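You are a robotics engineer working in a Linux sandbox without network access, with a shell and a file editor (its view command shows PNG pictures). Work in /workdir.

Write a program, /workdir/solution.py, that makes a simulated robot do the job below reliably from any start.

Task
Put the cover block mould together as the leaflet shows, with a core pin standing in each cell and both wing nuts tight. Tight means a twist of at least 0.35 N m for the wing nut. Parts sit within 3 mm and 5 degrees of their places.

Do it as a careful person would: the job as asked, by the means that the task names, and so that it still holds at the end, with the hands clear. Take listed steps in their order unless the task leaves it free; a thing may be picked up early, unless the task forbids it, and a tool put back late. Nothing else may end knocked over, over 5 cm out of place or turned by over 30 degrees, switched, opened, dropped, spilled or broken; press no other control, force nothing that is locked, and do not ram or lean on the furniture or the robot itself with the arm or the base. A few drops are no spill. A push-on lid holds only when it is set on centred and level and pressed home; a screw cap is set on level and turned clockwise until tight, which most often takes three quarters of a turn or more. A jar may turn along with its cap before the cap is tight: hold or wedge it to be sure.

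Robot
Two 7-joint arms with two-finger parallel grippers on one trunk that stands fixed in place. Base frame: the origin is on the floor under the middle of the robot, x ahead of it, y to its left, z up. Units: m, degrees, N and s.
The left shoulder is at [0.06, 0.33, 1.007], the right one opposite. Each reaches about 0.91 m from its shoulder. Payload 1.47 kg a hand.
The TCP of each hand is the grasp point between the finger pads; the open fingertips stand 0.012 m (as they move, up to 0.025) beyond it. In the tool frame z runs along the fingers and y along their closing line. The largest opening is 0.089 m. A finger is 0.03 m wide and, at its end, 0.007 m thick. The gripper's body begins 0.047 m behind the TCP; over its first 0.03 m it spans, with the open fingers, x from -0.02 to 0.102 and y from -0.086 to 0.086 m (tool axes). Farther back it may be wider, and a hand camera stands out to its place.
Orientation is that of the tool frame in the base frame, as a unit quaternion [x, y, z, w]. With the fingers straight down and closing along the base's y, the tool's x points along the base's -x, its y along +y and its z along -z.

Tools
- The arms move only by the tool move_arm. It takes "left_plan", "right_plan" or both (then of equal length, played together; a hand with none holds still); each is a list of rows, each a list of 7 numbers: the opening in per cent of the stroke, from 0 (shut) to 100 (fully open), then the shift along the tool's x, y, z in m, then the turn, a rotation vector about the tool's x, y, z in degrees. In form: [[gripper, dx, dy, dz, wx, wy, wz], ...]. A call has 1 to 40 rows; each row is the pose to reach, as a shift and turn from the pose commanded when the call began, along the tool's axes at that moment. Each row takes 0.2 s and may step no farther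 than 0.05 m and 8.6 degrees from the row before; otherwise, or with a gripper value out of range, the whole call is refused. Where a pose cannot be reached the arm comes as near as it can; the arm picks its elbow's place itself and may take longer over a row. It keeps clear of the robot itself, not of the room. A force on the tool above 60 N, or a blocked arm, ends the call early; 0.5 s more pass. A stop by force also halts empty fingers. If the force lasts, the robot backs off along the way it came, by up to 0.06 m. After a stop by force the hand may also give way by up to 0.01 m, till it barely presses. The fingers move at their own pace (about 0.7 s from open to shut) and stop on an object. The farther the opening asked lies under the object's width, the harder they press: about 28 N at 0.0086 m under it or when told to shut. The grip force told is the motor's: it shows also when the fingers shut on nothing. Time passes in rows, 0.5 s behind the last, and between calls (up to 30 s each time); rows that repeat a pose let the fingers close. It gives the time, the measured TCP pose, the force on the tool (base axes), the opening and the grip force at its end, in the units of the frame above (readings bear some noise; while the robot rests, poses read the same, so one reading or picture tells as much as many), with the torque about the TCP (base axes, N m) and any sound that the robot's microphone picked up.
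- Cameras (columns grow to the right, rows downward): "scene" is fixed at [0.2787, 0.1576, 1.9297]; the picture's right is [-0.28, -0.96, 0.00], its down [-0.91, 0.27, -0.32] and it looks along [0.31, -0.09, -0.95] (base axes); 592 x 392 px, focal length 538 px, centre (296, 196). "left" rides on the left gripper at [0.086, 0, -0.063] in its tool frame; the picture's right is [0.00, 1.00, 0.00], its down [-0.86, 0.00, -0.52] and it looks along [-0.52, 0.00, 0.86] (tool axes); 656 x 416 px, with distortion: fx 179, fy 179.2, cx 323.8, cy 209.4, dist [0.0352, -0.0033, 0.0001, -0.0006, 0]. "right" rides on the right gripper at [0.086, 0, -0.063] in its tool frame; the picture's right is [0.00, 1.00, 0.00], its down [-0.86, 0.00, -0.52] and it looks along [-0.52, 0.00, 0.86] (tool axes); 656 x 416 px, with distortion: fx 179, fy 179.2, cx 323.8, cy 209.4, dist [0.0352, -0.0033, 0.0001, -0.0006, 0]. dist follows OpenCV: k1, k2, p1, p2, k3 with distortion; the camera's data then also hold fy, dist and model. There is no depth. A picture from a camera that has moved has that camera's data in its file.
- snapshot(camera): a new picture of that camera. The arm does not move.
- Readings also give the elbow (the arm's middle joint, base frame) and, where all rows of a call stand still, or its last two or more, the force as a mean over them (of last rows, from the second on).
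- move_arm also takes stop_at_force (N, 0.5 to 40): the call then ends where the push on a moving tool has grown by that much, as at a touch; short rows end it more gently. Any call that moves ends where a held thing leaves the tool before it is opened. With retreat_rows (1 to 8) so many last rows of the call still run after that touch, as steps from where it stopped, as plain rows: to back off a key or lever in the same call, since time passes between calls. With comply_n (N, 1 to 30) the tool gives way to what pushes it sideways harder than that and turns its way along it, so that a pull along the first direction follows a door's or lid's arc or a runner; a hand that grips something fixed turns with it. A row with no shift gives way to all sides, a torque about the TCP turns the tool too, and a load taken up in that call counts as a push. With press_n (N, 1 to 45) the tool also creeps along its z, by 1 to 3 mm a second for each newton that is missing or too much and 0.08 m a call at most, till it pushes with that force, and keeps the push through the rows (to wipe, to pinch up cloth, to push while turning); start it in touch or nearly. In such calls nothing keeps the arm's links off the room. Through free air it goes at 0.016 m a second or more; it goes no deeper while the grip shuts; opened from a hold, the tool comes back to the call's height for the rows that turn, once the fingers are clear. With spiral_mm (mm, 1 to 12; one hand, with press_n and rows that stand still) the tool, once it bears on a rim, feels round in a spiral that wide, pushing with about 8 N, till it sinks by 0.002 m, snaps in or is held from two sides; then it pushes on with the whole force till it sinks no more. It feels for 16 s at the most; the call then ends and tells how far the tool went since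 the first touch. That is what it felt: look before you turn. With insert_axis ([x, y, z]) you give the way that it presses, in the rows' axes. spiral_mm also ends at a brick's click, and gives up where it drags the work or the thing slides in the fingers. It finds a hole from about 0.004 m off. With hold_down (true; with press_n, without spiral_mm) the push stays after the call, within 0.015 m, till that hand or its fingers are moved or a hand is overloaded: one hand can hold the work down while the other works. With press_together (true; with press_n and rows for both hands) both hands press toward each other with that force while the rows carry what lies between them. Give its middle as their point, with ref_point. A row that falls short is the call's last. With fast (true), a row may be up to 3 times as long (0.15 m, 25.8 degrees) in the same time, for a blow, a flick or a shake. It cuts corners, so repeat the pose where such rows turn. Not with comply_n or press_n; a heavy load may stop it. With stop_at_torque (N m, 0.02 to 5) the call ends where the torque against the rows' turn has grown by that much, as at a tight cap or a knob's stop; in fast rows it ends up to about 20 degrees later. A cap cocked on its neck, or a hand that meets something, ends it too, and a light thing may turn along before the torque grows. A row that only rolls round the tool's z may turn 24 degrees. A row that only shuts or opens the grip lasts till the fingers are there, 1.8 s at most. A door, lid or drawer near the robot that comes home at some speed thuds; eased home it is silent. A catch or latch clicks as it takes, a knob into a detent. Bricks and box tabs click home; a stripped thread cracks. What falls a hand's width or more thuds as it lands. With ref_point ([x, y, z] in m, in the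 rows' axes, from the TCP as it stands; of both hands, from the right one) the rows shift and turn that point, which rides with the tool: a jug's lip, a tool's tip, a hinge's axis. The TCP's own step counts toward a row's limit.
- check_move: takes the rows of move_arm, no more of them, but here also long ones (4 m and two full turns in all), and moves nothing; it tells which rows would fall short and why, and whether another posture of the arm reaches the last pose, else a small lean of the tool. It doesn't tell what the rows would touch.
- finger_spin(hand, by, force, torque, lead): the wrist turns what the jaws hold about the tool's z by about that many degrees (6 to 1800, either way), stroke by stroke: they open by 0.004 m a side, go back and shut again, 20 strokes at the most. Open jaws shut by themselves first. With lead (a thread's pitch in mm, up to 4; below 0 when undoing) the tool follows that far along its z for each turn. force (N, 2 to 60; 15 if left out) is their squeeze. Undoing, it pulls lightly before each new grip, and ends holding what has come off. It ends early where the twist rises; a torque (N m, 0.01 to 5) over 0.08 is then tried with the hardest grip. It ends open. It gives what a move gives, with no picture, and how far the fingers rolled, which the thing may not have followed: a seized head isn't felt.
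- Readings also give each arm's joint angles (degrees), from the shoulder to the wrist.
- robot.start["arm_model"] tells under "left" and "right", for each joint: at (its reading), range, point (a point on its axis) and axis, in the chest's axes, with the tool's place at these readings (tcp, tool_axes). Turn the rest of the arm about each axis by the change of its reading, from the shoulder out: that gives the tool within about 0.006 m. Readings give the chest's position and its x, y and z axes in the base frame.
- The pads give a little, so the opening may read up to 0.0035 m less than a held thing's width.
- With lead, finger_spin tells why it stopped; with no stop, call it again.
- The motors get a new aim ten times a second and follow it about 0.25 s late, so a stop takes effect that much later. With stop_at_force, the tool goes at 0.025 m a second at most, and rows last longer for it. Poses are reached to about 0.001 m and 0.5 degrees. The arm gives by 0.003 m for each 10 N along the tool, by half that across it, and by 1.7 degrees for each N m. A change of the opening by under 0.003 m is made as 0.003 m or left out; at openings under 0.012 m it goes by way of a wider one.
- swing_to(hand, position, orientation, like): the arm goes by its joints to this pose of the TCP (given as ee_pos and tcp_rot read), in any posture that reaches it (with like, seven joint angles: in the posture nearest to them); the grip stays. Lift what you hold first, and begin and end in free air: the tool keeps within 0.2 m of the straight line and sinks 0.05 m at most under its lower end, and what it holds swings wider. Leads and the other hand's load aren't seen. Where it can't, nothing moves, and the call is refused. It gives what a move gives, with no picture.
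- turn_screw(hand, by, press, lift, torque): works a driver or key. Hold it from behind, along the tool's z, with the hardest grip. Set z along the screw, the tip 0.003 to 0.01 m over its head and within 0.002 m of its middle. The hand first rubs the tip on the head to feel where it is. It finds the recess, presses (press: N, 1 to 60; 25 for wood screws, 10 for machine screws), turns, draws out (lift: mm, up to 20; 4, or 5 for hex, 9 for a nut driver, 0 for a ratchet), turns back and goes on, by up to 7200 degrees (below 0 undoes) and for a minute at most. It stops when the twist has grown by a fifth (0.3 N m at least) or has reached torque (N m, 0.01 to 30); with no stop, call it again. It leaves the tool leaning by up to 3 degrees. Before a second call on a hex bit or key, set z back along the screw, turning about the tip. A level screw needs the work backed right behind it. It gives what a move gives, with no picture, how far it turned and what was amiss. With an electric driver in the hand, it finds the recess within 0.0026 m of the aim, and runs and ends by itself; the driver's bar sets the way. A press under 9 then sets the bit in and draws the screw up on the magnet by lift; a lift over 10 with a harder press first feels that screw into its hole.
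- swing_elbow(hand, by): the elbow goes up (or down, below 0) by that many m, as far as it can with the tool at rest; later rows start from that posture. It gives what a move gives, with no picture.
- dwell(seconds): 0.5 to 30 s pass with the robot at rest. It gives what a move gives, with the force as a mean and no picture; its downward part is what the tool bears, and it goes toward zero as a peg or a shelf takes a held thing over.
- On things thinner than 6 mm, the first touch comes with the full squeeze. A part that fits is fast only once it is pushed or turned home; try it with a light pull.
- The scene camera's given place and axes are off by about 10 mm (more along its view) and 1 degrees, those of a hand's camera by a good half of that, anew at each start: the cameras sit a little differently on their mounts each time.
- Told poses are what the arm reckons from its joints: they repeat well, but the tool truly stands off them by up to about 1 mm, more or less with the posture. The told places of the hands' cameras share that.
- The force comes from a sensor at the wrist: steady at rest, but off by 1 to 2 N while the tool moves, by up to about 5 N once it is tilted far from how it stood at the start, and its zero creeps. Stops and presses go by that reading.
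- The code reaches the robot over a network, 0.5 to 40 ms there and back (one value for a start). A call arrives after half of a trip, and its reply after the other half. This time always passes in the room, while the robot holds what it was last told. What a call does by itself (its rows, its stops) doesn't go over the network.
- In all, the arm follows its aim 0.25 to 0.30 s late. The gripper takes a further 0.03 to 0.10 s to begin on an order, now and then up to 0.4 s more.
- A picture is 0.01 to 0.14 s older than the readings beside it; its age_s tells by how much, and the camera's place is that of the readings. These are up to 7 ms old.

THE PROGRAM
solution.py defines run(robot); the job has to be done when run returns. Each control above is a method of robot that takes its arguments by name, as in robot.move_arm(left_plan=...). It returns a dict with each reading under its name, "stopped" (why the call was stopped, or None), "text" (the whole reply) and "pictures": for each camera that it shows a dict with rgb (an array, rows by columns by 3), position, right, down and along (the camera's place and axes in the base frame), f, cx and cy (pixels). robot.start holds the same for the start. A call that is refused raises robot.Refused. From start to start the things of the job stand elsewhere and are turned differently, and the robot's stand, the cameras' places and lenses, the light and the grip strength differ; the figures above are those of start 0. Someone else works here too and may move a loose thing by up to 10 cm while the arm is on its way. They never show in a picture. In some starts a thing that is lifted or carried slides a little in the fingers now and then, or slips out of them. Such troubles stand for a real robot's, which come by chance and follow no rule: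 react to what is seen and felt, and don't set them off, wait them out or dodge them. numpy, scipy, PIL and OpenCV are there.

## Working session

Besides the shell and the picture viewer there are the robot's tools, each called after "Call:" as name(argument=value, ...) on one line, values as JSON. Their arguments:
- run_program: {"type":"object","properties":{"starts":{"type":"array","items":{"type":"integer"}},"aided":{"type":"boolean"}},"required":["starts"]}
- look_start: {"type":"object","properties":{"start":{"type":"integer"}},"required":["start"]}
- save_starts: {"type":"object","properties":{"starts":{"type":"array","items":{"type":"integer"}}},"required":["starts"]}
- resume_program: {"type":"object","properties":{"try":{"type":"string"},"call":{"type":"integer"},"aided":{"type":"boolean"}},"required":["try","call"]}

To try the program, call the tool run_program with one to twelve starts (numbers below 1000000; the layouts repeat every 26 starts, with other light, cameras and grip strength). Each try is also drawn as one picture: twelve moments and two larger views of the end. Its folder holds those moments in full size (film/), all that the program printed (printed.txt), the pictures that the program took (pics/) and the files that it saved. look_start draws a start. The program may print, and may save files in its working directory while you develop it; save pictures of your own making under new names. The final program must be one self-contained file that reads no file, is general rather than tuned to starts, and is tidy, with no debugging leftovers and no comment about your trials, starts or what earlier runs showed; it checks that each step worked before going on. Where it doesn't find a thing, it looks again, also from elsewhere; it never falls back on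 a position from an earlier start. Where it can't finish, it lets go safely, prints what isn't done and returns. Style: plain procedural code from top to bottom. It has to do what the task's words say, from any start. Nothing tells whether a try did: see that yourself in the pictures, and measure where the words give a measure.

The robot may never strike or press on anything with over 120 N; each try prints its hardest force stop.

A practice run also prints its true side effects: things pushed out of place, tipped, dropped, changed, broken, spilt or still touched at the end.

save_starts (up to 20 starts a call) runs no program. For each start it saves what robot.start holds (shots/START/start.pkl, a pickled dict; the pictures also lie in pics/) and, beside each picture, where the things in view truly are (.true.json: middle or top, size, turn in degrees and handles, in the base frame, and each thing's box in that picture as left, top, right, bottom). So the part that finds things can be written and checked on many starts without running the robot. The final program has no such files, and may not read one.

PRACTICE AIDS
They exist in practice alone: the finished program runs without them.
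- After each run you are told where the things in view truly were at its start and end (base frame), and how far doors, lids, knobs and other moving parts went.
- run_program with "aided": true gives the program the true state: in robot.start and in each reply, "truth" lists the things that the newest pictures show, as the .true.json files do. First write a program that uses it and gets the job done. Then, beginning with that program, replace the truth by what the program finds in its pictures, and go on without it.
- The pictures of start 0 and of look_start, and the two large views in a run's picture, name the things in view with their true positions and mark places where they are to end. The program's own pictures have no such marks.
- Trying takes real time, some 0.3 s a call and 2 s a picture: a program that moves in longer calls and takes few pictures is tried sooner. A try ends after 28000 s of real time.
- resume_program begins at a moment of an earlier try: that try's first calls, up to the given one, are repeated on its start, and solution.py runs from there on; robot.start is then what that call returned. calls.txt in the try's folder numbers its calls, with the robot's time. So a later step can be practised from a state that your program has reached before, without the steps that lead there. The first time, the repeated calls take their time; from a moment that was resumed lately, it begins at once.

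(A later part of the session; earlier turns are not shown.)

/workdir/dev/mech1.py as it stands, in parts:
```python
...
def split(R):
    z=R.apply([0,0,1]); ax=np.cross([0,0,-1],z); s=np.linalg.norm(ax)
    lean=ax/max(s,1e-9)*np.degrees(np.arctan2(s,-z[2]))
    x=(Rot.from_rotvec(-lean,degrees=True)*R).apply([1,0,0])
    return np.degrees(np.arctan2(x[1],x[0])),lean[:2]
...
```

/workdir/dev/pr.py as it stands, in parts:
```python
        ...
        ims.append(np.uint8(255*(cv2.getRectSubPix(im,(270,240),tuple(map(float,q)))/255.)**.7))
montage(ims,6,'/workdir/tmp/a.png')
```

Call:
run_program(starts=[261,263,265,267,270,272,274,277])

```text
start 261: the program ran to its end; ended at 821 s after 521 calls; force stops 0; side effects: none; picture: runs/039_start261/film.png
truly, at the start (base frame, m): mould side middle [0.585, 0.212, 0.757], turned 15.0 degrees; divider plate middle [0.589, -0.196, 0.773], turned -86.0 degrees; end block middle [0.466, 0.362, 0.762], turned 133.0 degrees; mould side middle [0.726, 0.312, 0.757], turned 19.0 degrees; divider plate middle [0.592, -0.245, 0.773], turned -86.0 degrees; end block middle [0.482, 0.075, 0.762], turned -67.0 degrees; core pin middle [0.688, -0.186, 0.781], turned -86.0 degrees; core pin middle [0.692, -0.234, 0.781], turned -86.0 degrees; core pin middle [0.695, -0.282, 0.781], turned -86.0 degrees; wing nut middle [0.646, 0.396, 0.75], turned -155.0 degrees; wing nut middle [0.806, -0.093, 0.75], turned -151.0 degrees
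truly, at the end (base frame, m): mould side middle [0.6, 0.025, 0.773], turned -86.0 degrees; divider plate middle [0.633, 0.055, 0.783], turned -86.0 degrees; end block middle [0.629, 0.128, 0.778], turned 94.0 degrees; mould side middle [0.669, 0.031, 0.773], turned 94.0 degrees; divider plate middle [0.637, 0.001, 0.783], turned -86.0 degrees; end block middle [0.641, -0.072, 0.778], turned -87.0 degrees; core pin middle [0.631, 0.082, 0.779], turned 2.0 degrees; core pin middle [0.635, 0.028, 0.779], turned -42.0 degrees; core pin middle [0.638, -0.027, 0.779], turned 4.0 degrees; wing nut middle [0.628, 0.128, 0.814], turned 90.0 degrees; wing nut middle [0.641, -0.072, 0.814], turned -52.0 degrees
The mould is put together.

start 263: the program ran to its end; ended at 824 s after 502 calls; force stops 0; side effects: none; picture: runs/039_start263/film.png
truly, at the start (base frame, m): mould side middle [0.639, 0.26, 0.767], turned 179.0 degrees; divider plate middle [0.591, -0.172, 0.782], turned -92.0 degrees; end block middle [0.751, 0.457, 0.772], turned -40.0 degrees; mould side middle [0.729, 0.324, 0.767], turned 2.0 degrees; divider plate middle [0.589, -0.218, 0.782], turned -92.0 degrees; end block middle [0.515, -0.314, 0.772], turned -62.0 degrees; core pin middle [0.691, -0.171, 0.79], turned -92.0 degrees; core pin middle [0.689, -0.218, 0.79], turned -92.0 degrees; core pin middle [0.688, -0.264, 0.79], turned -92.0 degrees; wing nut middle [0.468, 0.288, 0.76], turned 108.0 degrees; wing nut middle [0.811, -0.315, 0.76], turned 130.0 degrees
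truly, at the end (base frame, m): mould side middle [0.624, 0.049, 0.782], turned -92.0 degrees; divider plate middle [0.658, 0.075, 0.792], turned -92.0 degrees; end block middle [0.661, 0.144, 0.787], turned -92.0 degrees; mould side middle [0.691, 0.048, 0.782], turned 88.0 degrees; divider plate middle [0.658, 0.022, 0.792], turned -92.0 degrees; end block middle [0.655, -0.047, 0.787], turned -93.0 degrees; core pin middle [0.659, 0.1, 0.788], turned -167.0 degrees; core pin middle [0.657, 0.048, 0.788], turned -49.0 degrees; core pin middle [0.656, -0.004, 0.788], turned -17.0 degrees; wing nut middle [0.66, 0.144, 0.822], turned -164.0 degrees; wing nut middle [0.655, -0.048, 0.822], turned 57.0 degrees
The mould is put together.

start 265: the program ran to its end; ended at 793 s after 493 calls; force stops 0; side effects: none; picture: runs/039_start265/film.png
truly, at the start (base frame, m): mould side middle [0.47, 0.249, 0.759], turned -7.0 degrees; divider plate middle [0.606, -0.155, 0.774], turned -84.0 degrees; end block middle [0.531, 0.489, 0.764], turned -132.0 degrees; mould side middle [0.51, 0.348, 0.759], turned 0.0 degrees; divider plate middle [0.61, -0.202, 0.774], turned -84.0 degrees; end block middle [0.777, -0.09, 0.764], turned -16.0 degrees; core pin middle [0.705, -0.142, 0.782], turned -84.0 degrees; core pin middle [0.709, -0.189, 0.782], turned -84.0 degrees; core pin middle [0.714, -0.236, 0.782], turned -84.0 degrees; wing nut middle [0.631, 0.264, 0.752], turned -151.0 degrees; wing nut middle [0.504, 0.08, 0.752], turned 108.0 degrees
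truly, at the end (base frame, m): mould side middle [0.609, 0.067, 0.774], turned -84.0 degrees; divider plate middle [0.641, 0.098, 0.784], turned -84.0 degrees; end block middle [0.635, 0.168, 0.779], turned -85.0 degrees; mould side middle [0.678, 0.074, 0.774], turned 96.0 degrees; divider plate middle [0.647, 0.044, 0.784], turned -84.0 degrees; end block middle [0.654, -0.026, 0.779], turned -85.0 degrees; core pin middle [0.639, 0.123, 0.78], turned -160.0 degrees; core pin middle [0.643, 0.071, 0.78], turned -40.0 degrees; core pin middle [0.649, 0.018, 0.78], turned -8.0 degrees; wing nut middle [0.634, 0.168, 0.815], turned -159.0 degrees; wing nut middle [0.653, -0.026, 0.815], turned 3.0 degrees
The mould is put together.

start 267: the program ran to its end; ended at 760 s after 481 calls; force stops 0; side effects: none; picture: runs/039_start267/film.png
truly, at the start (base frame, m): mould side middle [0.739, 0.18, 0.769], turned -42.0 degrees; divider plate middle [0.613, -0.254, 0.785], turned -91.0 degrees; end block middle [0.7, 0.408, 0.773], turned -6.0 degrees; mould side middle [0.496, -0.063, 0.769], turned -111.0 degrees; divider plate middle [0.612, -0.303, 0.785], turned -91.0 degrees; end block middle [0.812, -0.302, 0.773], turned -76.0 degrees; core pin middle [0.713, -0.25, 0.792], turned -91.0 degrees; core pin middle [0.712, -0.299, 0.792], turned -91.0 degrees; core pin middle [0.712, -0.349, 0.792], turned -91.0 degrees; wing nut middle [0.512, 0.201, 0.761], turned -16.0 degrees; wing nut middle [0.547, -0.449, 0.761], turned -35.0 degrees
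truly, at the end (base frame, m): mould side middle [0.711, -0.034, 0.785], turned 89.0 degrees; divider plate middle [0.675, -0.006, 0.794], turned -90.0 degrees; end block middle [0.676, 0.068, 0.79], turned -91.0 degrees; mould side middle [0.639, -0.034, 0.785], turned -91.0 degrees; divider plate middle [0.675, -0.062, 0.794], turned -91.0 degrees; end block middle [0.675, -0.136, 0.79], turned -91.0 degrees; core pin middle [0.676, 0.021, 0.79], turned -1.0 degrees; core pin middle [0.675, -0.034, 0.79], turned -48.0 degrees; core pin middle [0.674, -0.09, 0.79], turned -8.0 degrees; wing nut middle [0.676, 0.068, 0.827], turned -117.0 degrees; wing nut middle [0.674, -0.136, 0.827], turned 103.0 degrees
The mould is put together.

start 270: the program ran to its end; ended at 940 s after 572 calls; force stops 0; side effects: none; picture: runs/039_start270/film.png
truly, at the start (base frame, m): mould side middle [0.434, 0.147, 0.752], turned -172.0 degrees; divider plate middle [0.629, -0.169, 0.769], turned -86.0 degrees; end block middle [0.553, 0.462, 0.757], turned -68.0 degrees; mould side middle [0.609, 0.339, 0.752], turned 170.0 degrees; divider plate middle [0.632, -0.223, 0.769], turned -86.0 degrees; end block middle [0.492, -0.009, 0.757], turned 41.0 degrees; core pin middle [0.728, -0.155, 0.778], turned -86.0 degrees; core pin middle [0.732, -0.209, 0.778], turned -86.0 degrees; core pin middle [0.735, -0.262, 0.778], turned -86.0 degrees; wing nut middle [0.785, 0.408, 0.744], turned -129.0 degrees; wing nut middle [0.804, -0.031, 0.744], turned 123.0 degrees
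truly, at the end (base frame, m): mould side middle [0.635, 0.05, 0.769], turned -86.0 degrees; divider plate middle [0.673, 0.083, 0.78], turned -86.0 degrees; end block middle [0.667, 0.163, 0.774], turned -86.0 degrees; mould side middle [0.713, 0.055, 0.769], turned 94.0 degrees; divider plate middle [0.675, 0.023, 0.78], turned -86.0 degrees; end block middle [0.682, -0.058, 0.774], turned 94.0 degrees; core pin middle [0.67, 0.113, 0.775], turned 4.0 degrees; core pin middle [0.674, 0.053, 0.775], turned -7.0 degrees; core pin middle [0.678, -0.008, 0.775], turned 3.0 degrees; wing nut middle [0.666, 0.163, 0.814], turned -49.0 degrees; wing nut middle [0.681, -0.057, 0.814], turned 170.0 degrees
Setback: a side is no longer where it was
Setback: a nut slipped out of the fingers
The mould is put together.

start 272: the program ran to its end; ended at 890 s after 557 calls; force stops 0; side effects: none; picture: runs/039_start272/film.png
truly, at the start (base frame, m): mould side middle [0.745, 0.122, 0.767], turned -15.0 degrees; divider plate middle [0.612, -0.276, 0.783], turned -96.0 degrees; end block middle [0.665, 0.331, 0.772], turned 90.0 degrees; mould side middle [0.725, 0.211, 0.767], turned -12.0 degrees; divider plate middle [0.607, -0.325, 0.783], turned -96.0 degrees; end block middle [0.518, -0.377, 0.772], turned 104.0 degrees; core pin middle [0.712, -0.283, 0.791], turned -96.0 degrees; core pin middle [0.707, -0.332, 0.791], turned -96.0 degrees; core pin middle [0.702, -0.38, 0.791], turned -96.0 degrees; wing nut middle [0.778, 0.36, 0.76], turned -21.0 degrees; wing nut middle [0.807, -0.153, 0.76], turned 71.0 degrees
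truly, at the end (base frame, m): mould side middle [0.732, -0.067, 0.783], turned 84.0 degrees; divider plate middle [0.699, -0.036, 0.793], turned -96.0 degrees; end block middle [0.708, 0.037, 0.788], turned 84.0 degrees; mould side middle [0.661, -0.06, 0.783], turned -96.0 degrees; divider plate middle [0.694, -0.091, 0.793], turned -96.0 degrees; end block middle [0.686, -0.164, 0.788], turned 84.0 degrees; core pin middle [0.703, -0.009, 0.789], turned -8.0 degrees; core pin middle [0.697, -0.064, 0.789], turned -6.0 degrees; core pin middle [0.69, -0.118, 0.789], turned -6.0 degrees; wing nut middle [0.707, 0.037, 0.825], turned -17.0 degrees; wing nut middle [0.685, -0.164, 0.825], turned -156.0 degrees
The mould is put together.

start 274: the program ran to its end; ended at 812 s after 502 calls; force stops 0; side effects: none; picture: runs/039_start274/film.png
truly, at the start (base frame, m): mould side middle [0.609, 0.232, 0.752], turned 3.0 degrees; divider plate middle [0.608, -0.175, 0.768], turned -85.0 degrees; end block middle [0.717, 0.38, 0.757], turned -74.0 degrees; mould side middle [0.527, 0.321, 0.752], turned -13.0 degrees; divider plate middle [0.613, -0.226, 0.768], turned -85.0 degrees; end block middle [0.785, 0.011, 0.757], turned 40.0 degrees; core pin middle [0.707, -0.16, 0.777], turned -85.0 degrees; core pin middle [0.712, -0.211, 0.777], turned -85.0 degrees; core pin middle [0.716, -0.262, 0.777], turned -85.0 degrees; wing nut middle [0.727, 0.491, 0.744], turned -133.0 degrees; wing nut middle [0.655, -0.331, 0.744], turned 29.0 degrees
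truly, at the end (base frame, m): mould side middle [0.684, 0.053, 0.768], turned 95.0 degrees; divider plate middle [0.645, 0.078, 0.779], turned -85.0 degrees; end block middle [0.638, 0.154, 0.774], turned -85.0 degrees; mould side middle [0.611, 0.045, 0.768], turned -85.0 degrees; divider plate middle [0.651, 0.021, 0.779], turned -85.0 degrees; end block middle [0.658, -0.056, 0.774], turned 95.0 degrees; core pin middle [0.642, 0.106, 0.775], turned -9.0 degrees; core pin middle [0.647, 0.049, 0.775], turned -40.0 degrees; core pin middle [0.653, -0.008, 0.775], turned -8.0 degrees; wing nut middle [0.638, 0.154, 0.812], turned -143.0 degrees; wing nut middle [0.657, -0.055, 0.812], turned 82.0 degrees
Setback: a block slipped out of the fingers
The mould is put together.

start 277: the program ran to its end; ended at 800 s after 504 calls; force stops 0; side effects: none; picture: runs/039_start277/film.png
truly, at the start (base frame, m): mould side middle [0.456, 0.077, 0.755], turned 41.0 degrees; divider plate middle [0.61, -0.278, 0.771], turned -86.0 degrees; end block middle [0.419, 0.327, 0.76], turned 37.0 degrees; mould side middle [0.716, 0.437, 0.755], turned -162.0 degrees; divider plate middle [0.613, -0.328, 0.771], turned -86.0 degrees; end block middle [0.642, -0.429, 0.76], turned -1.0 degrees; core pin middle [0.709, -0.266, 0.779], turned -86.0 degrees; core pin middle [0.713, -0.316, 0.779], turned -86.0 degrees; core pin middle [0.716, -0.367, 0.779], turned -86.0 degrees; wing nut middle [0.758, 0.104, 0.748], turned -100.0 degrees; wing nut middle [0.805, -0.297, 0.748], turned 54.0 degrees
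truly, at the end (base frame, m): mould side middle [0.618, -0.057, 0.771], turned -86.0 degrees; divider plate middle [0.654, -0.026, 0.781], turned -86.0 degrees; end block middle [0.648, 0.049, 0.776], turned 93.0 degrees; mould side middle [0.691, -0.052, 0.771], turned 94.0 degrees; divider plate middle [0.658, -0.082, 0.781], turned -86.0 degrees; end block middle [0.663, -0.159, 0.776], turned 93.0 degrees; core pin middle [0.651, 0.002, 0.777], turned 18.0 degrees; core pin middle [0.655, -0.055, 0.777], turned 50.0 degrees; core pin middle [0.659, -0.111, 0.777], turned 18.0 degrees; wing nut middle [0.648, 0.049, 0.814], turned -101.0 degrees; wing nut middle [0.662, -0.158, 0.814], turned 118.0 degrees
The mould is put together.
```

View /workdir/runs/039_start270/film.png

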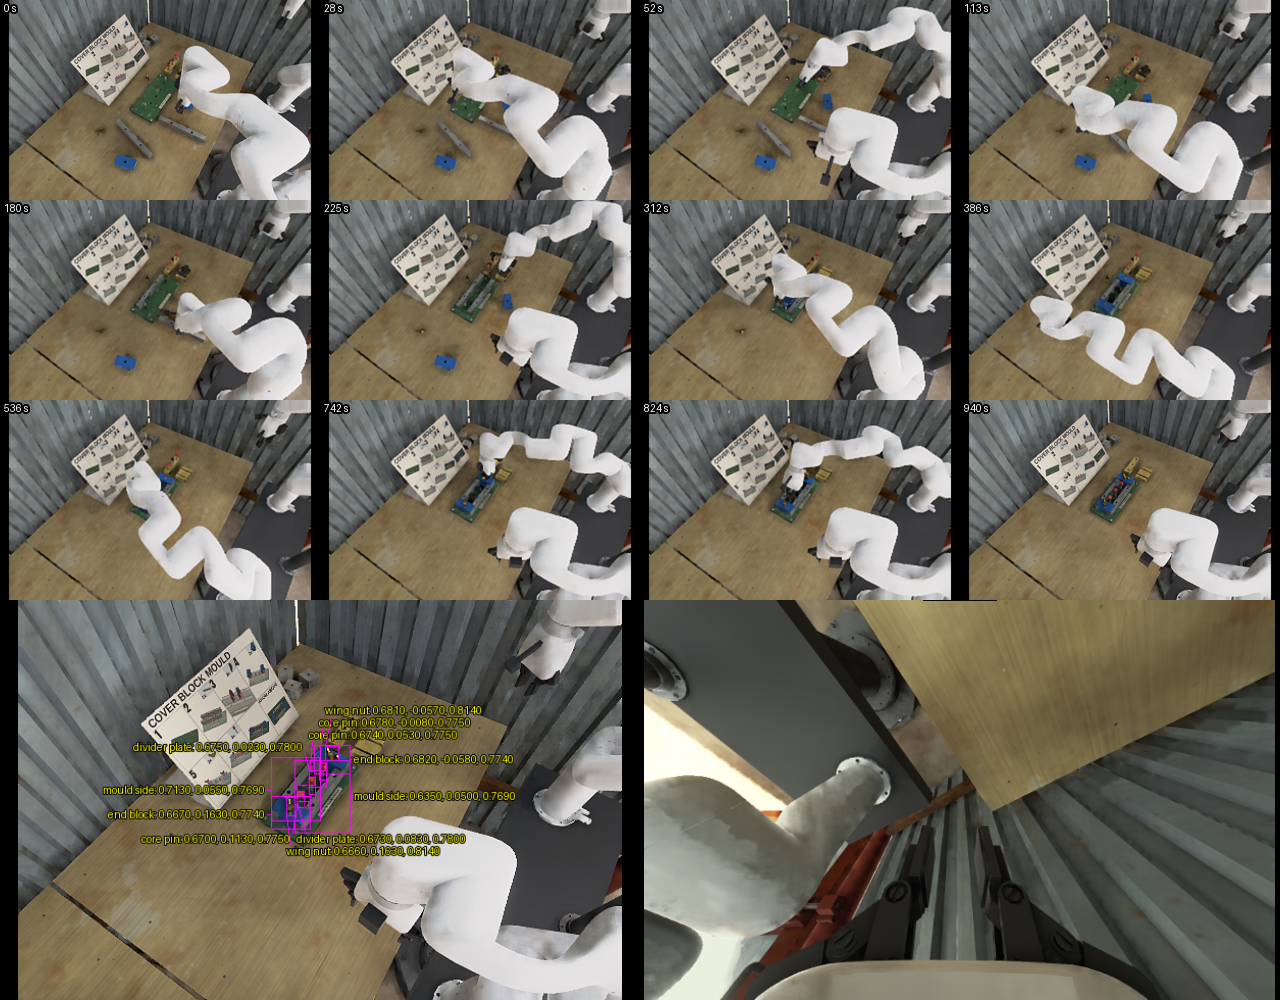

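```bash
cd /workdir && ls runs/039_start270 runs/039_start270/film; ls runs/039_start270/pics | tail -8; tail -5 runs/039_start270/calls.txt | cut -c1-300; cat runs/039_start270/printed.txt
```

```text
runs/039_start270:
calls.txt
film
film.png
pics
printed.txt
solution.py

runs/039_start270/film:
00_0s.png
01_28s.png
02_52s.png
03_113s.png
04_180s.png
05_225s.png
06_312s.png
07_386s.png
08_536s.png
09_742s.png
10_824s.png
11_940s.png
604_right.json
604_right.png
614_left.json
614_left.png
617_left.json
617_left.png
620_left.json
620_left.png
568 935.5 s swing_to
569 935.5 s snapshot
570 937.6 s swing_to
571 939.0 s swing_to
572 940.3 s swing_to
Setback: a side is no longer where it was
Setback: a nut slipped out of the fingers
The mould is put together.
```

```bash
cd /workdir && cat > dev/ends.py <<'E'
# ends.py RUNPREFIX : montage of the second last hand picture of each try
import sys,glob,cv2,numpy as np
ims=[]
for r in sorted(glob.glob('/workdir/runs/'+sys.argv[1]+'*')):
    P=sorted(glob.glob(r+'/pics/*.png'),key=lambda p:int(p.split('/')[-1].split('_')[0]))
    im=cv2.imread(P[-2])[::-1,::-1]
    c=cv2.resize(im[130:350,170:490],None,fx=1.5,fy=1.5,interpolation=cv2.INTER_CUBIC)
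    c=np.uint8(255*(c/255.)**.75); cv2.putText(c,r.split('start')[-1],(5,20),0,.7,(0,255,255),2); ims.append(c)
while len(ims)%4: ims.append(0*ims[0])
cv2.imwrite('/workdir/tmp/a.png',np.vstack([np.hstack(ims[i:i+4]) for i in range(0,len(ims),4)]))
E
python3 dev/ends.py 039
```

```text
(no output)
```

View /workdir/tmp/a.png

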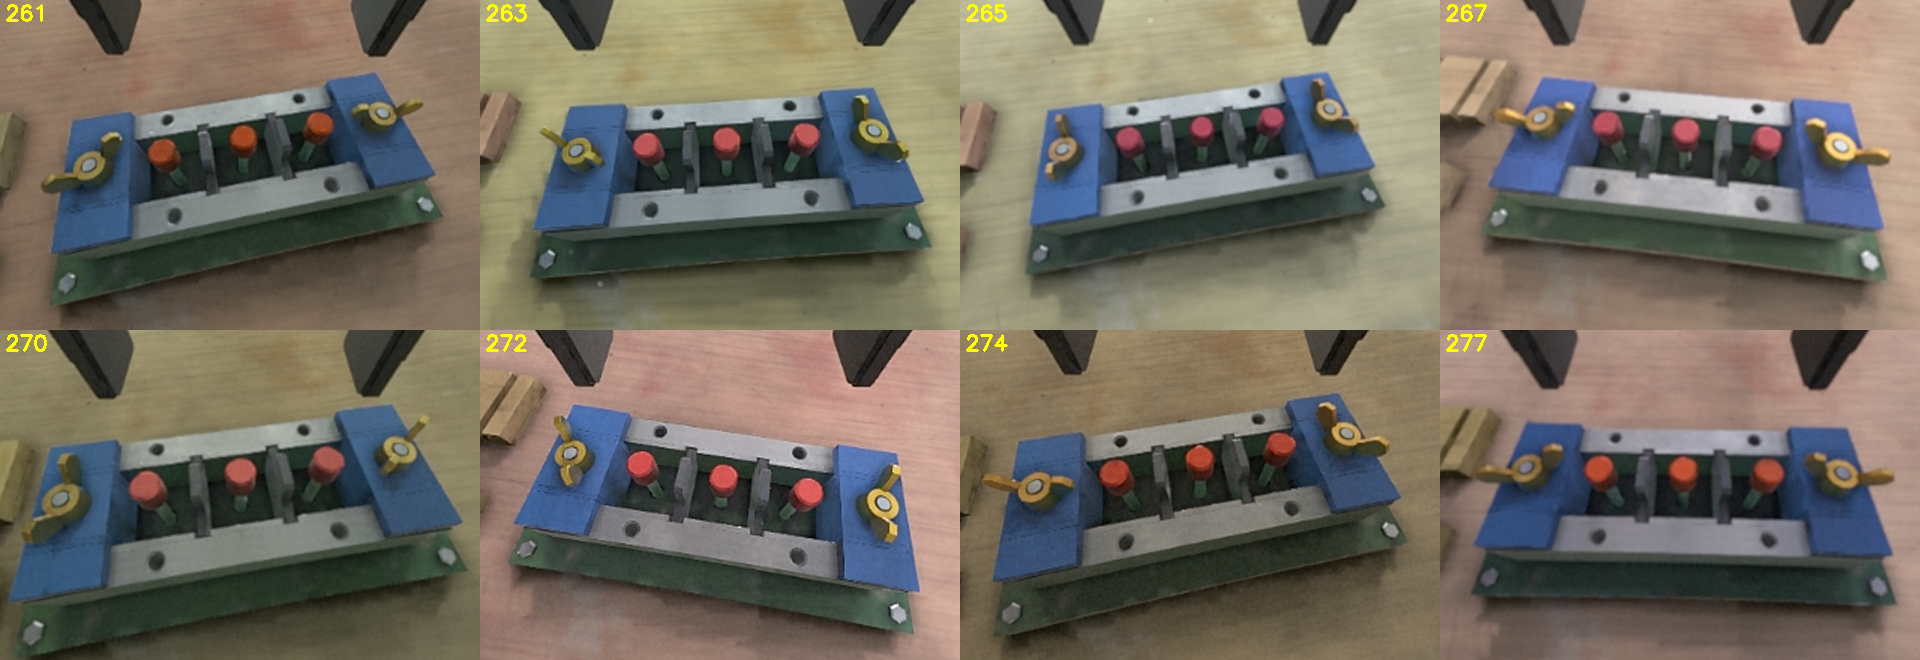

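Call:
run_program(starts=[260,262,264,266,268,269,271,273])

```text
start 260: the program ran to its end; ended at 765 s after 485 calls; force stops 0; side effects: none; picture: runs/040_start260/film.png
truly, at the start (base frame, m): mould side middle [0.647, 0.254, 0.757], turned -13.0 degrees; divider plate middle [0.595, -0.158, 0.772], turned -86.0 degrees; end block middle [0.756, 0.151, 0.761], turned -119.0 degrees; mould side middle [0.674, 0.443, 0.757], turned -160.0 degrees; divider plate middle [0.598, -0.204, 0.772], turned -86.0 degrees; end block middle [0.471, -0.251, 0.761], turned -62.0 degrees; core pin middle [0.695, -0.148, 0.779], turned -86.0 degrees; core pin middle [0.698, -0.194, 0.779], turned -86.0 degrees; core pin middle [0.701, -0.24, 0.779], turned -86.0 degrees; wing nut middle [0.489, 0.383, 0.75], turned 13.0 degrees; wing nut middle [0.761, -0.158, 0.75], turned 61.0 degrees
truly, at the end (base frame, m): mould side middle [0.606, 0.065, 0.772], turned -86.0 degrees; divider plate middle [0.639, 0.094, 0.781], turned -86.0 degrees; end block middle [0.634, 0.163, 0.776], turned -87.0 degrees; mould side middle [0.673, 0.07, 0.772], turned 94.0 degrees; divider plate middle [0.642, 0.042, 0.781], turned -86.0 degrees; end block middle [0.646, -0.027, 0.776], turned -86.0 degrees; core pin middle [0.636, 0.119, 0.777], turned -70.0 degrees; core pin middle [0.64, 0.067, 0.777], turned -72.0 degrees; core pin middle [0.643, 0.016, 0.777], turned -10.0 degrees; wing nut middle [0.633, 0.162, 0.811], turned 105.0 degrees; wing nut middle [0.646, -0.027, 0.811], turned 144.0 degrees
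The mould is put together.

start 262: the program ran to its end; ended at 1098 s after 654 calls; force stops 0; side effects: none; picture: runs/040_start262/film.png
truly, at the start (base frame, m): mould side middle [0.702, 0.185, 0.768], turned 0.0 degrees; divider plate middle [0.594, -0.22, 0.783], turned -89.0 degrees; end block middle [0.442, 0.362, 0.772], turned 78.0 degrees; mould side middle [0.749, 0.296, 0.768], turned -9.0 degrees; divider plate middle [0.595, -0.267, 0.783], turned -89.0 degrees; end block middle [0.436, -0.243, 0.772], turned 88.0 degrees; core pin middle [0.694, -0.215, 0.79], turned -89.0 degrees; core pin middle [0.695, -0.261, 0.79], turned -89.0 degrees; core pin middle [0.696, -0.308, 0.79], turned -89.0 degrees; wing nut middle [0.898, 0.296, 0.761], turned -94.0 degrees; wing nut middle [0.647, -0.359, 0.761], turned -154.0 degrees
truly, at the end (base frame, m): mould side middle [0.615, 0.002, 0.783], turned -89.0 degrees; divider plate middle [0.649, 0.029, 0.792], turned -89.0 degrees; end block middle [0.647, 0.099, 0.787], turned 91.0 degrees; mould side middle [0.682, 0.004, 0.783], turned 91.0 degrees; divider plate middle [0.649, -0.023, 0.792], turned -88.0 degrees; end block middle [0.652, -0.093, 0.787], turned 91.0 degrees; core pin middle [0.647, 0.055, 0.788], turned -75.0 degrees; core pin middle [0.649, 0.003, 0.788], turned -45.0 degrees; core pin middle [0.65, -0.05, 0.788], turned -12.0 degrees; wing nut middle [0.646, 0.099, 0.822], turned -147.0 degrees; wing nut middle [0.651, -0.093, 0.822], turned -104.0 degrees
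Setback: a side could not be reached
Setback: a divider slipped out of the fingers
Setback: a nut slipped out of the fingers
Setback: a nut slipped out of the fingers
The mould is put together.

start 264: the program ran to its end; ended at 851 s after 541 calls; force stops 0; side effects: none; picture: runs/040_start264/film.png
truly, at the start (base frame, m): mould side middle [0.619, 0.35, 0.758], turned 5.0 degrees; divider plate middle [0.623, -0.095, 0.775], turned -82.0 degrees; end block middle [0.567, 0.497, 0.763], turned -101.0 degrees; mould side middle [0.454, 0.133, 0.758], turned 58.0 degrees; divider plate middle [0.631, -0.148, 0.775], turned -82.0 degrees; end block middle [0.623, -0.367, 0.763], turned -27.0 degrees; core pin middle [0.722, -0.075, 0.783], turned -82.0 degrees; core pin middle [0.729, -0.127, 0.783], turned -82.0 degrees; core pin middle [0.736, -0.18, 0.783], turned -82.0 degrees; wing nut middle [0.609, 0.42, 0.75], turned 178.0 degrees; wing nut middle [0.809, 0.119, 0.75], turned 174.0 degrees
truly, at the end (base frame, m): mould side middle [0.69, 0.135, 0.775], turned 98.0 degrees; divider plate middle [0.648, 0.159, 0.786], turned -82.0 degrees; end block middle [0.638, 0.238, 0.78], turned -82.0 degrees; mould side middle [0.614, 0.124, 0.775], turned -82.0 degrees; divider plate middle [0.656, 0.1, 0.786], turned -82.0 degrees; end block middle [0.668, 0.021, 0.78], turned -82.0 degrees; core pin middle [0.644, 0.189, 0.781], turned -112.0 degrees; core pin middle [0.652, 0.13, 0.781], turned 8.0 degrees; core pin middle [0.661, 0.071, 0.781], turned -6.0 degrees; wing nut middle [0.637, 0.238, 0.82], turned 16.0 degrees; wing nut middle [0.668, 0.021, 0.82], turned -178.0 degrees
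Setback: a side is no longer where it was
The mould is put together.

start 266: the program ran to its end; ended at 817 s after 508 calls; force stops 0; side effects: none; picture: runs/040_start266/film.png
truly, at the start (base frame, m): mould side middle [0.802, 0.273, 0.761], turned -86.0 degrees; divider plate middle [0.576, -0.015, 0.777], turned -89.0 degrees; end block middle [0.44, 0.164, 0.766], turned 156.0 degrees; mould side middle [0.529, 0.437, 0.761], turned -153.0 degrees; divider plate middle [0.577, -0.066, 0.777], turned -89.0 degrees; end block middle [0.758, -0.004, 0.766], turned -12.0 degrees; core pin middle [0.676, -0.008, 0.785], turned -89.0 degrees; core pin middle [0.677, -0.058, 0.785], turned -89.0 degrees; core pin middle [0.678, -0.109, 0.785], turned -89.0 degrees; wing nut middle [0.709, 0.622, 0.753], turned -8.0 degrees; wing nut middle [0.727, -0.198, 0.753], turned -139.0 degrees
truly, at the end (base frame, m): mould side middle [0.668, 0.206, 0.777], turned 91.0 degrees; divider plate middle [0.632, 0.233, 0.787], turned -89.0 degrees; end block middle [0.629, 0.31, 0.782], turned 91.0 degrees; mould side middle [0.595, 0.205, 0.777], turned -89.0 degrees; divider plate middle [0.632, 0.177, 0.787], turned -89.0 degrees; end block middle [0.634, 0.101, 0.782], turned 91.0 degrees; core pin middle [0.63, 0.262, 0.783], turned -119.0 degrees; core pin middle [0.632, 0.205, 0.783], turned -119.0 degrees; core pin middle [0.633, 0.149, 0.783], turned -148.0 degrees; wing nut middle [0.629, 0.31, 0.82], turned -81.0 degrees; wing nut middle [0.633, 0.101, 0.82], turned -101.0 degrees
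Setback: a block is no longer where it was
The mould is put together.

start 268: the program ran to its end; ended at 759 s after 485 calls; force stops 0; side effects: none; picture: runs/040_start268/film.png
truly, at the start (base frame, m): mould side middle [0.652, 0.197, 0.765], turned -7.0 degrees; divider plate middle [0.573, -0.234, 0.782], turned -91.0 degrees; end block middle [0.666, 0.42, 0.77], turned -151.0 degrees; mould side middle [0.692, 0.298, 0.765], turned 9.0 degrees; divider plate middle [0.572, -0.287, 0.782], turned -91.0 degrees; end block middle [0.701, -0.484, 0.77], turned 21.0 degrees; core pin middle [0.673, -0.23, 0.791], turned -91.0 degrees; core pin middle [0.672, -0.282, 0.791], turned -91.0 degrees; core pin middle [0.672, -0.335, 0.791], turned -91.0 degrees; wing nut middle [0.441, 0.361, 0.757], turned 60.0 degrees; wing nut middle [0.756, -0.231, 0.757], turned -111.0 degrees
truly, at the end (base frame, m): mould side middle [0.598, -0.017, 0.782], turned -91.0 degrees; divider plate middle [0.637, 0.013, 0.793], turned -91.0 degrees; end block middle [0.639, 0.092, 0.787], turned -91.0 degrees; mould side middle [0.675, -0.017, 0.782], turned 89.0 degrees; divider plate middle [0.636, -0.046, 0.793], turned -91.0 degrees; end block middle [0.635, -0.127, 0.787], turned 89.0 degrees; core pin middle [0.638, 0.042, 0.788], turned -4.0 degrees; core pin middle [0.636, -0.017, 0.788], turned 0.0 degrees; core pin middle [0.636, -0.077, 0.788], turned -1.0 degrees; wing nut middle [0.638, 0.092, 0.827], turned 106.0 degrees; wing nut middle [0.635, -0.126, 0.827], turned -23.0 degrees
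The mould is put together.

start 269: the program ran to its end; ended at 872 s after 555 calls; force stops 0; side effects: none; picture: runs/040_start269/film.png
truly, at the start (base frame, m): mould side middle [0.524, 0.16, 0.769], turned 4.0 degrees; divider plate middle [0.549, -0.24, 0.784], turned -92.0 degrees; end block middle [0.603, 0.43, 0.773], turned 81.0 degrees; mould side middle [0.668, 0.246, 0.769], turned 11.0 degrees; divider plate middle [0.547, -0.288, 0.784], turned -92.0 degrees; end block middle [0.654, -0.454, 0.773], turned -179.0 degrees; core pin middle [0.649, -0.24, 0.792], turned -92.0 degrees; core pin middle [0.647, -0.288, 0.792], turned -92.0 degrees; core pin middle [0.645, -0.337, 0.792], turned -92.0 degrees; wing nut middle [0.76, 0.134, 0.761], turned -165.0 degrees; wing nut middle [0.719, -0.325, 0.761], turned -16.0 degrees
truly, at the end (base frame, m): mould side middle [0.584, -0.021, 0.784], turned -92.0 degrees; divider plate middle [0.621, 0.005, 0.794], turned -92.0 degrees; end block middle [0.623, 0.078, 0.789], turned 87.0 degrees; mould side middle [0.654, -0.023, 0.784], turned 88.0 degrees; divider plate middle [0.618, -0.049, 0.794], turned -92.0 degrees; end block middle [0.615, -0.122, 0.789], turned -93.0 degrees; core pin middle [0.621, 0.033, 0.79], turned -65.0 degrees; core pin middle [0.619, -0.021, 0.79], turned -2.0 degrees; core pin middle [0.616, -0.077, 0.79], turned -17.0 degrees; wing nut middle [0.623, 0.078, 0.825], turned -99.0 degrees; wing nut middle [0.614, -0.122, 0.825], turned -57.0 degrees
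The mould is put together.

start 271: the program ran to its end; ended at 1128 s after 684 calls; force stops 0; side effects: none; picture: runs/040_start271/film.png
truly, at the start (base frame, m): mould side middle [0.539, 0.277, 0.751], turned 9.0 degrees; divider plate middle [0.605, -0.127, 0.767], turned -86.0 degrees; end block middle [0.446, 0.488, 0.756], turned 110.0 degrees; mould side middle [0.714, 0.437, 0.751], turned 111.0 degrees; divider plate middle [0.609, -0.176, 0.767], turned -86.0 degrees; end block middle [0.599, -0.245, 0.756], turned -58.0 degrees; core pin middle [0.705, -0.116, 0.775], turned -86.0 degrees; core pin middle [0.708, -0.165, 0.775], turned -86.0 degrees; core pin middle [0.712, -0.214, 0.775], turned -86.0 degrees; wing nut middle [0.423, 0.335, 0.744], turned 106.0 degrees; wing nut middle [0.511, -0.067, 0.744], turned 105.0 degrees
truly, at the end (base frame, m): mould side middle [0.614, 0.094, 0.767], turned -86.0 degrees; divider plate middle [0.648, 0.124, 0.777], turned -86.0 degrees; end block middle [0.642, 0.198, 0.772], turned 94.0 degrees; mould side middle [0.685, 0.099, 0.767], turned 94.0 degrees; divider plate middle [0.652, 0.069, 0.777], turned 94.0 degrees; end block middle [0.657, -0.004, 0.772], turned -86.0 degrees; core pin middle [0.646, 0.152, 0.773], turned -117.0 degrees; core pin middle [0.649, 0.097, 0.773], turned -96.0 degrees; core pin middle [0.653, 0.042, 0.773], turned 70.0 degrees; wing nut middle [0.642, 0.198, 0.808], turned -15.0 degrees; wing nut middle [0.656, -0.004, 0.808], turned 147.0 degrees
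Setback: a pin slipped out of the fingers
Setback: a pin slipped out of the fingers
Setback: a pin is no longer where it was
Setback: a pin does not sit in its place
The mould is put together.

start 273: the program ran to its end; ended at 754 s after 478 calls; force stops 0; side effects: none; picture: runs/040_start273/film.png
truly, at the start (base frame, m): mould side middle [0.779, 0.189, 0.758], turned 104.0 degrees; divider plate middle [0.653, -0.184, 0.775], turned -82.0 degrees; end block middle [0.618, 0.42, 0.763], turned -91.0 degrees; mould side middle [0.444, 0.146, 0.758], turned -130.0 degrees; divider plate middle [0.66, -0.235, 0.775], turned -82.0 degrees; end block middle [0.496, -0.278, 0.763], turned -64.0 degrees; core pin middle [0.751, -0.164, 0.783], turned -82.0 degrees; core pin middle [0.759, -0.215, 0.783], turned -82.0 degrees; core pin middle [0.766, -0.266, 0.783], turned -82.0 degrees; wing nut middle [0.73, 0.403, 0.751], turned -81.0 degrees; wing nut middle [0.714, -0.361, 0.751], turned 30.0 degrees
truly, at the end (base frame, m): mould side middle [0.719, 0.047, 0.775], turned 98.0 degrees; divider plate middle [0.678, 0.07, 0.785], turned -82.0 degrees; end block middle [0.667, 0.148, 0.78], turned -82.0 degrees; mould side middle [0.644, 0.037, 0.775], turned -82.0 degrees; divider plate middle [0.686, 0.013, 0.785], turned -82.0 degrees; end block middle [0.698, -0.064, 0.78], turned -82.0 degrees; core pin middle [0.673, 0.099, 0.781], turned 6.0 degrees; core pin middle [0.682, 0.042, 0.781], turned 6.0 degrees; core pin middle [0.69, -0.016, 0.781], turned -3.0 degrees; wing nut middle [0.667, 0.147, 0.819], turned 0.0 degrees; wing nut middle [0.697, -0.064, 0.819], turned -138.0 degrees
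The mould is put together.
```

```bash
cd /workdir && python3 dev/ends.py 040; ls runs/040_start271/pics | tail -6; cat runs/040_start271/pics/$(ls runs/040_start271/pics | grep json | tail -1)
```

```text
729_left.json
729_left.png
732_left.json
732_left.png
735_left.json
735_left.png
{"position": [0.6076, 0.03, 0.9705], "right": [-0.8501, 0.5266, 0.0022], "down": [0.4519, 0.7274, 0.5163], "along": [0.2703, 0.4399, -0.8564], "f": 179.0, "cx": 323.8, "cy": 209.4, "fy": 179.2, "dist": [0.0352, -0.0033, 0.0001, -0.0006, 0], "model": "radial", "age_s": 0.019}
```

View /workdir/tmp/a.png

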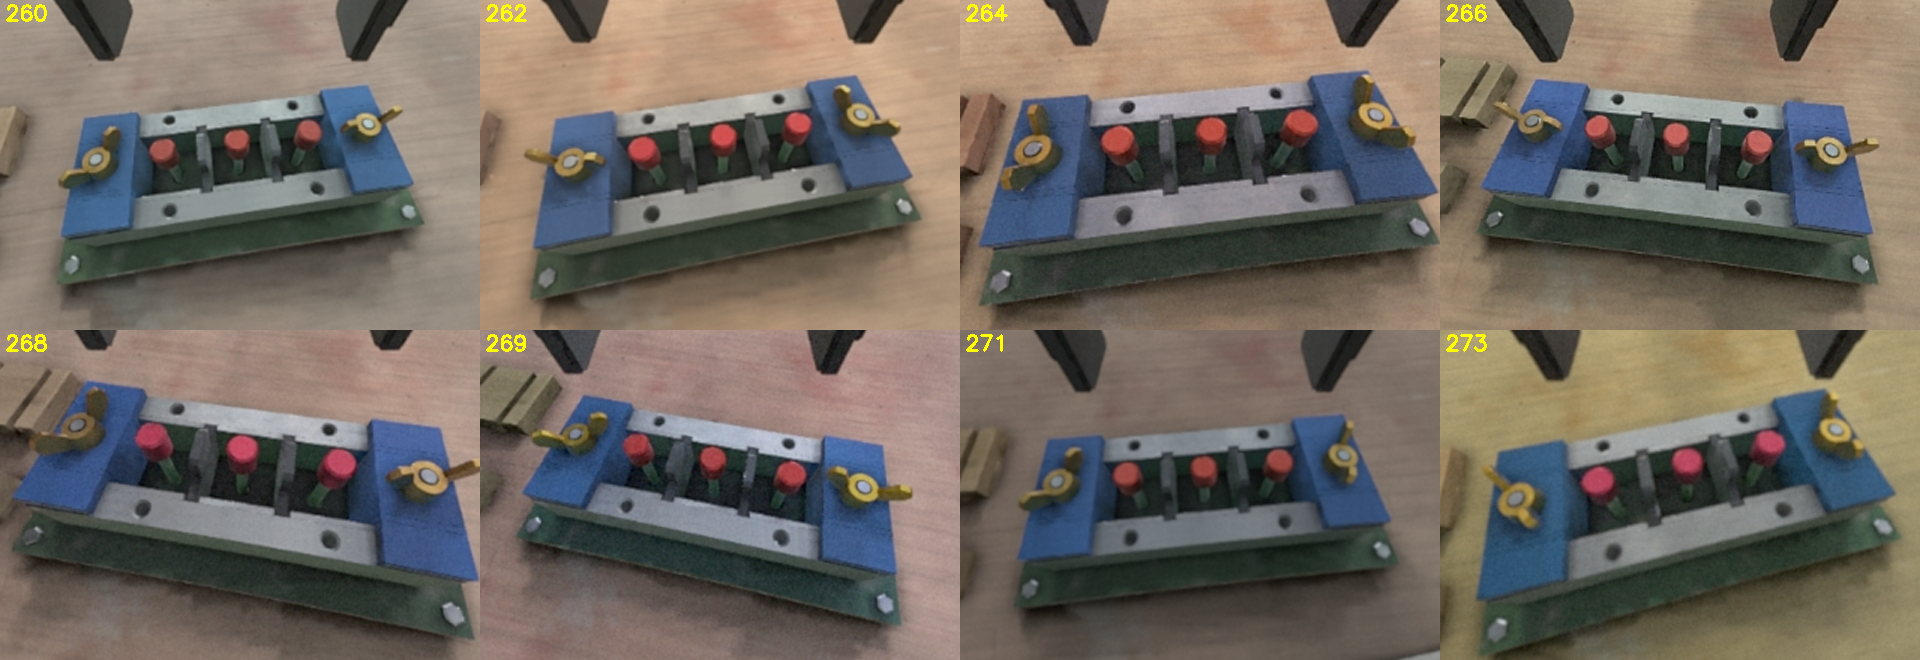

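Call:
run_program(starts=[275,276,278,279,280])

```text
start 275: the program ran to its end; ended at 897 s after 556 calls; force stops 0; side effects: none; picture: runs/041_start275/film.png
truly, at the start (base frame, m): mould side middle [0.696, 0.293, 0.76], turned 162.0 degrees; divider plate middle [0.586, -0.119, 0.777], turned -91.0 degrees; end block middle [0.483, 0.424, 0.765], turned 64.0 degrees; mould side middle [0.727, 0.421, 0.76], turned 3.0 degrees; divider plate middle [0.586, -0.173, 0.777], turned -91.0 degrees; end block middle [0.542, -0.308, 0.765], turned 29.0 degrees; core pin middle [0.687, -0.114, 0.785], turned -91.0 degrees; core pin middle [0.686, -0.168, 0.785], turned -91.0 degrees; core pin middle [0.685, -0.221, 0.785], turned -91.0 degrees; wing nut middle [0.725, 0.53, 0.752], turned 5.0 degrees; wing nut middle [0.739, -0.304, 0.752], turned 104.0 degrees
truly, at the end (base frame, m): mould side middle [0.611, 0.099, 0.777], turned -91.0 degrees; divider plate middle [0.651, 0.128, 0.787], turned -91.0 degrees; end block middle [0.653, 0.208, 0.782], turned 89.0 degrees; mould side middle [0.689, 0.098, 0.777], turned 89.0 degrees; divider plate middle [0.65, 0.068, 0.787], turned -91.0 degrees; end block middle [0.649, -0.012, 0.782], turned 89.0 degrees; core pin middle [0.651, 0.157, 0.783], turned -120.0 degrees; core pin middle [0.65, 0.098, 0.783], turned 10.0 degrees; core pin middle [0.649, 0.038, 0.783], turned 3.0 degrees; wing nut middle [0.652, 0.208, 0.822], turned 160.0 degrees; wing nut middle [0.648, -0.012, 0.822], turned 21.0 degrees
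Setback: a side slipped out of the fingers
Setback: a block slipped out of the fingers
Setback: a block slipped out of the fingers
The mould is put together.

start 276: the program ran to its end; ended at 841 s after 527 calls; force stops 0; side effects: none; picture: runs/041_start276/film.png
truly, at the start (base frame, m): mould side middle [0.398, -0.237, 0.761], turned 21.0 degrees; divider plate middle [0.53, -0.566, 0.777], turned -103.0 degrees; end block middle [0.877, -0.099, 0.766], turned -41.0 degrees; mould side middle [0.67, -0.051, 0.761], turned -20.0 degrees; divider plate middle [0.518, -0.616, 0.777], turned -103.0 degrees; end block middle [0.376, -0.58, 0.766], turned -75.0 degrees; core pin middle [0.629, -0.584, 0.785], turned -103.0 degrees; core pin middle [0.617, -0.634, 0.785], turned -103.0 degrees; core pin middle [0.605, -0.684, 0.785], turned -103.0 degrees; wing nut middle [0.699, 0.069, 0.753], turned -139.0 degrees; wing nut middle [0.608, -0.744, 0.753], turned -39.0 degrees
truly, at the end (base frame, m): mould side middle [0.602, -0.358, 0.777], turned -103.0 degrees; divider plate middle [0.646, -0.339, 0.787], turned -103.0 degrees; end block middle [0.663, -0.263, 0.782], turned -104.0 degrees; mould side middle [0.675, -0.375, 0.777], turned 77.0 degrees; divider plate middle [0.633, -0.395, 0.787], turned -103.0 degrees; end block middle [0.615, -0.47, 0.782], turned -104.0 degrees; core pin middle [0.652, -0.311, 0.783], turned -13.0 degrees; core pin middle [0.638, -0.366, 0.783], turned -12.0 degrees; core pin middle [0.625, -0.423, 0.783], turned 1.0 degrees; wing nut middle [0.663, -0.264, 0.821], turned 40.0 degrees; wing nut middle [0.614, -0.47, 0.821], turned 20.0 degrees
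The mould is put together.

start 278: the program ran to its end; ended at 783 s after 490 calls; force stops 0; side effects: none; picture: runs/041_start278/film.png
truly, at the start (base frame, m): mould side middle [0.63, 0.225, 0.753], turned -175.0 degrees; divider plate middle [0.632, -0.199, 0.77], turned -83.0 degrees; end block middle [0.662, 0.421, 0.758], turned -109.0 degrees; mould side middle [0.611, 0.292, 0.753], turned 12.0 degrees; divider plate middle [0.639, -0.252, 0.77], turned -83.0 degrees; end block middle [0.741, -0.352, 0.758], turned 101.0 degrees; core pin middle [0.731, -0.18, 0.778], turned -83.0 degrees; core pin middle [0.737, -0.233, 0.778], turned -83.0 degrees; core pin middle [0.744, -0.286, 0.778], turned -83.0 degrees; wing nut middle [0.394, 0.345, 0.745], turned -168.0 degrees; wing nut middle [0.577, -0.469, 0.745], turned 15.0 degrees
truly, at the end (base frame, m): mould side middle [0.704, 0.03, 0.77], turned 97.0 degrees; divider plate middle [0.662, 0.055, 0.781], turned -83.0 degrees; end block middle [0.652, 0.136, 0.775], turned -83.0 degrees; mould side middle [0.627, 0.02, 0.77], turned -83.0 degrees; divider plate middle [0.669, -0.005, 0.781], turned -83.0 degrees; end block middle [0.68, -0.085, 0.775], turned 97.0 degrees; core pin middle [0.658, 0.085, 0.776], turned 6.0 degrees; core pin middle [0.665, 0.025, 0.776], turned 8.0 degrees; core pin middle [0.673, -0.035, 0.776], turned 8.0 degrees; wing nut middle [0.652, 0.135, 0.815], turned 125.0 degrees; wing nut middle [0.679, -0.085, 0.815], turned -17.0 degrees
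The mould is put together.

start 279: the program ran to its end; ended at 870 s after 550 calls; force stops 0; side effects: none; picture: runs/041_start279/film.png
truly, at the start (base frame, m): mould side middle [0.726, 0.238, 0.768], turned -13.0 degrees; divider plate middle [0.614, -0.183, 0.784], turned -92.0 degrees; end block middle [0.676, 0.501, 0.773], turned -67.0 degrees; mould side middle [0.679, 0.349, 0.768], turned -169.0 degrees; divider plate middle [0.612, -0.232, 0.784], turned -92.0 degrees; end block middle [0.822, -0.284, 0.773], turned 128.0 degrees; core pin middle [0.714, -0.183, 0.792], turned -92.0 degrees; core pin middle [0.712, -0.232, 0.792], turned -92.0 degrees; core pin middle [0.71, -0.281, 0.792], turned -92.0 degrees; wing nut middle [0.825, 0.144, 0.761], turned -43.0 degrees; wing nut middle [0.647, -0.275, 0.761], turned -35.0 degrees
truly, at the end (base frame, m): mould side middle [0.718, 0.033, 0.784], turned 88.0 degrees; divider plate middle [0.685, 0.062, 0.794], turned -93.0 degrees; end block middle [0.688, 0.135, 0.789], turned -93.0 degrees; mould side middle [0.648, 0.036, 0.784], turned -93.0 degrees; divider plate middle [0.682, 0.007, 0.794], turned -93.0 degrees; end block middle [0.68, -0.066, 0.789], turned 87.0 degrees; core pin middle [0.685, 0.089, 0.79], turned -3.0 degrees; core pin middle [0.683, 0.035, 0.79], turned -62.0 degrees; core pin middle [0.681, -0.02, 0.79], turned -3.0 degrees; wing nut middle [0.687, 0.135, 0.825], turned 73.0 degrees; wing nut middle [0.679, -0.066, 0.825], turned 115.0 degrees
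Setback: a block is no longer where it was
The mould is put together.

start 280: the program ran to its end; ended at 868 s after 540 calls; force stops 0; side effects: none; picture: runs/041_start280/film.png
truly, at the start (base frame, m): mould side middle [0.575, 0.223, 0.752], turned 14.0 degrees; divider plate middle [0.597, -0.24, 0.769], turned -99.0 degrees; end block middle [0.762, 0.368, 0.757], turned 50.0 degrees; mould side middle [0.866, 0.232, 0.752], turned -2.0 degrees; divider plate middle [0.589, -0.292, 0.769], turned -99.0 degrees; end block middle [0.521, -0.093, 0.757], turned -75.0 degrees; core pin middle [0.697, -0.249, 0.777], turned -99.0 degrees; core pin middle [0.689, -0.301, 0.777], turned -99.0 degrees; core pin middle [0.681, -0.353, 0.777], turned -99.0 degrees; wing nut middle [0.897, 0.379, 0.744], turned -143.0 degrees; wing nut middle [0.703, -0.484, 0.744], turned -163.0 degrees
truly, at the end (base frame, m): mould side middle [0.653, -0.028, 0.769], turned -99.0 degrees; divider plate middle [0.695, -0.004, 0.779], turned -99.0 degrees; end block middle [0.707, 0.074, 0.774], turned 81.0 degrees; mould side middle [0.728, -0.039, 0.769], turned 81.0 degrees; divider plate middle [0.687, -0.062, 0.779], turned -99.0 degrees; end block middle [0.674, -0.14, 0.774], turned -99.0 degrees; core pin middle [0.699, 0.025, 0.775], turned -9.0 degrees; core pin middle [0.69, -0.033, 0.775], turned -24.0 degrees; core pin middle [0.682, -0.091, 0.775], turned -9.0 degrees; wing nut middle [0.707, 0.074, 0.813], turned 122.0 degrees; wing nut middle [0.674, -0.14, 0.813], turned 161.0 degrees
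The mould is put together.
```

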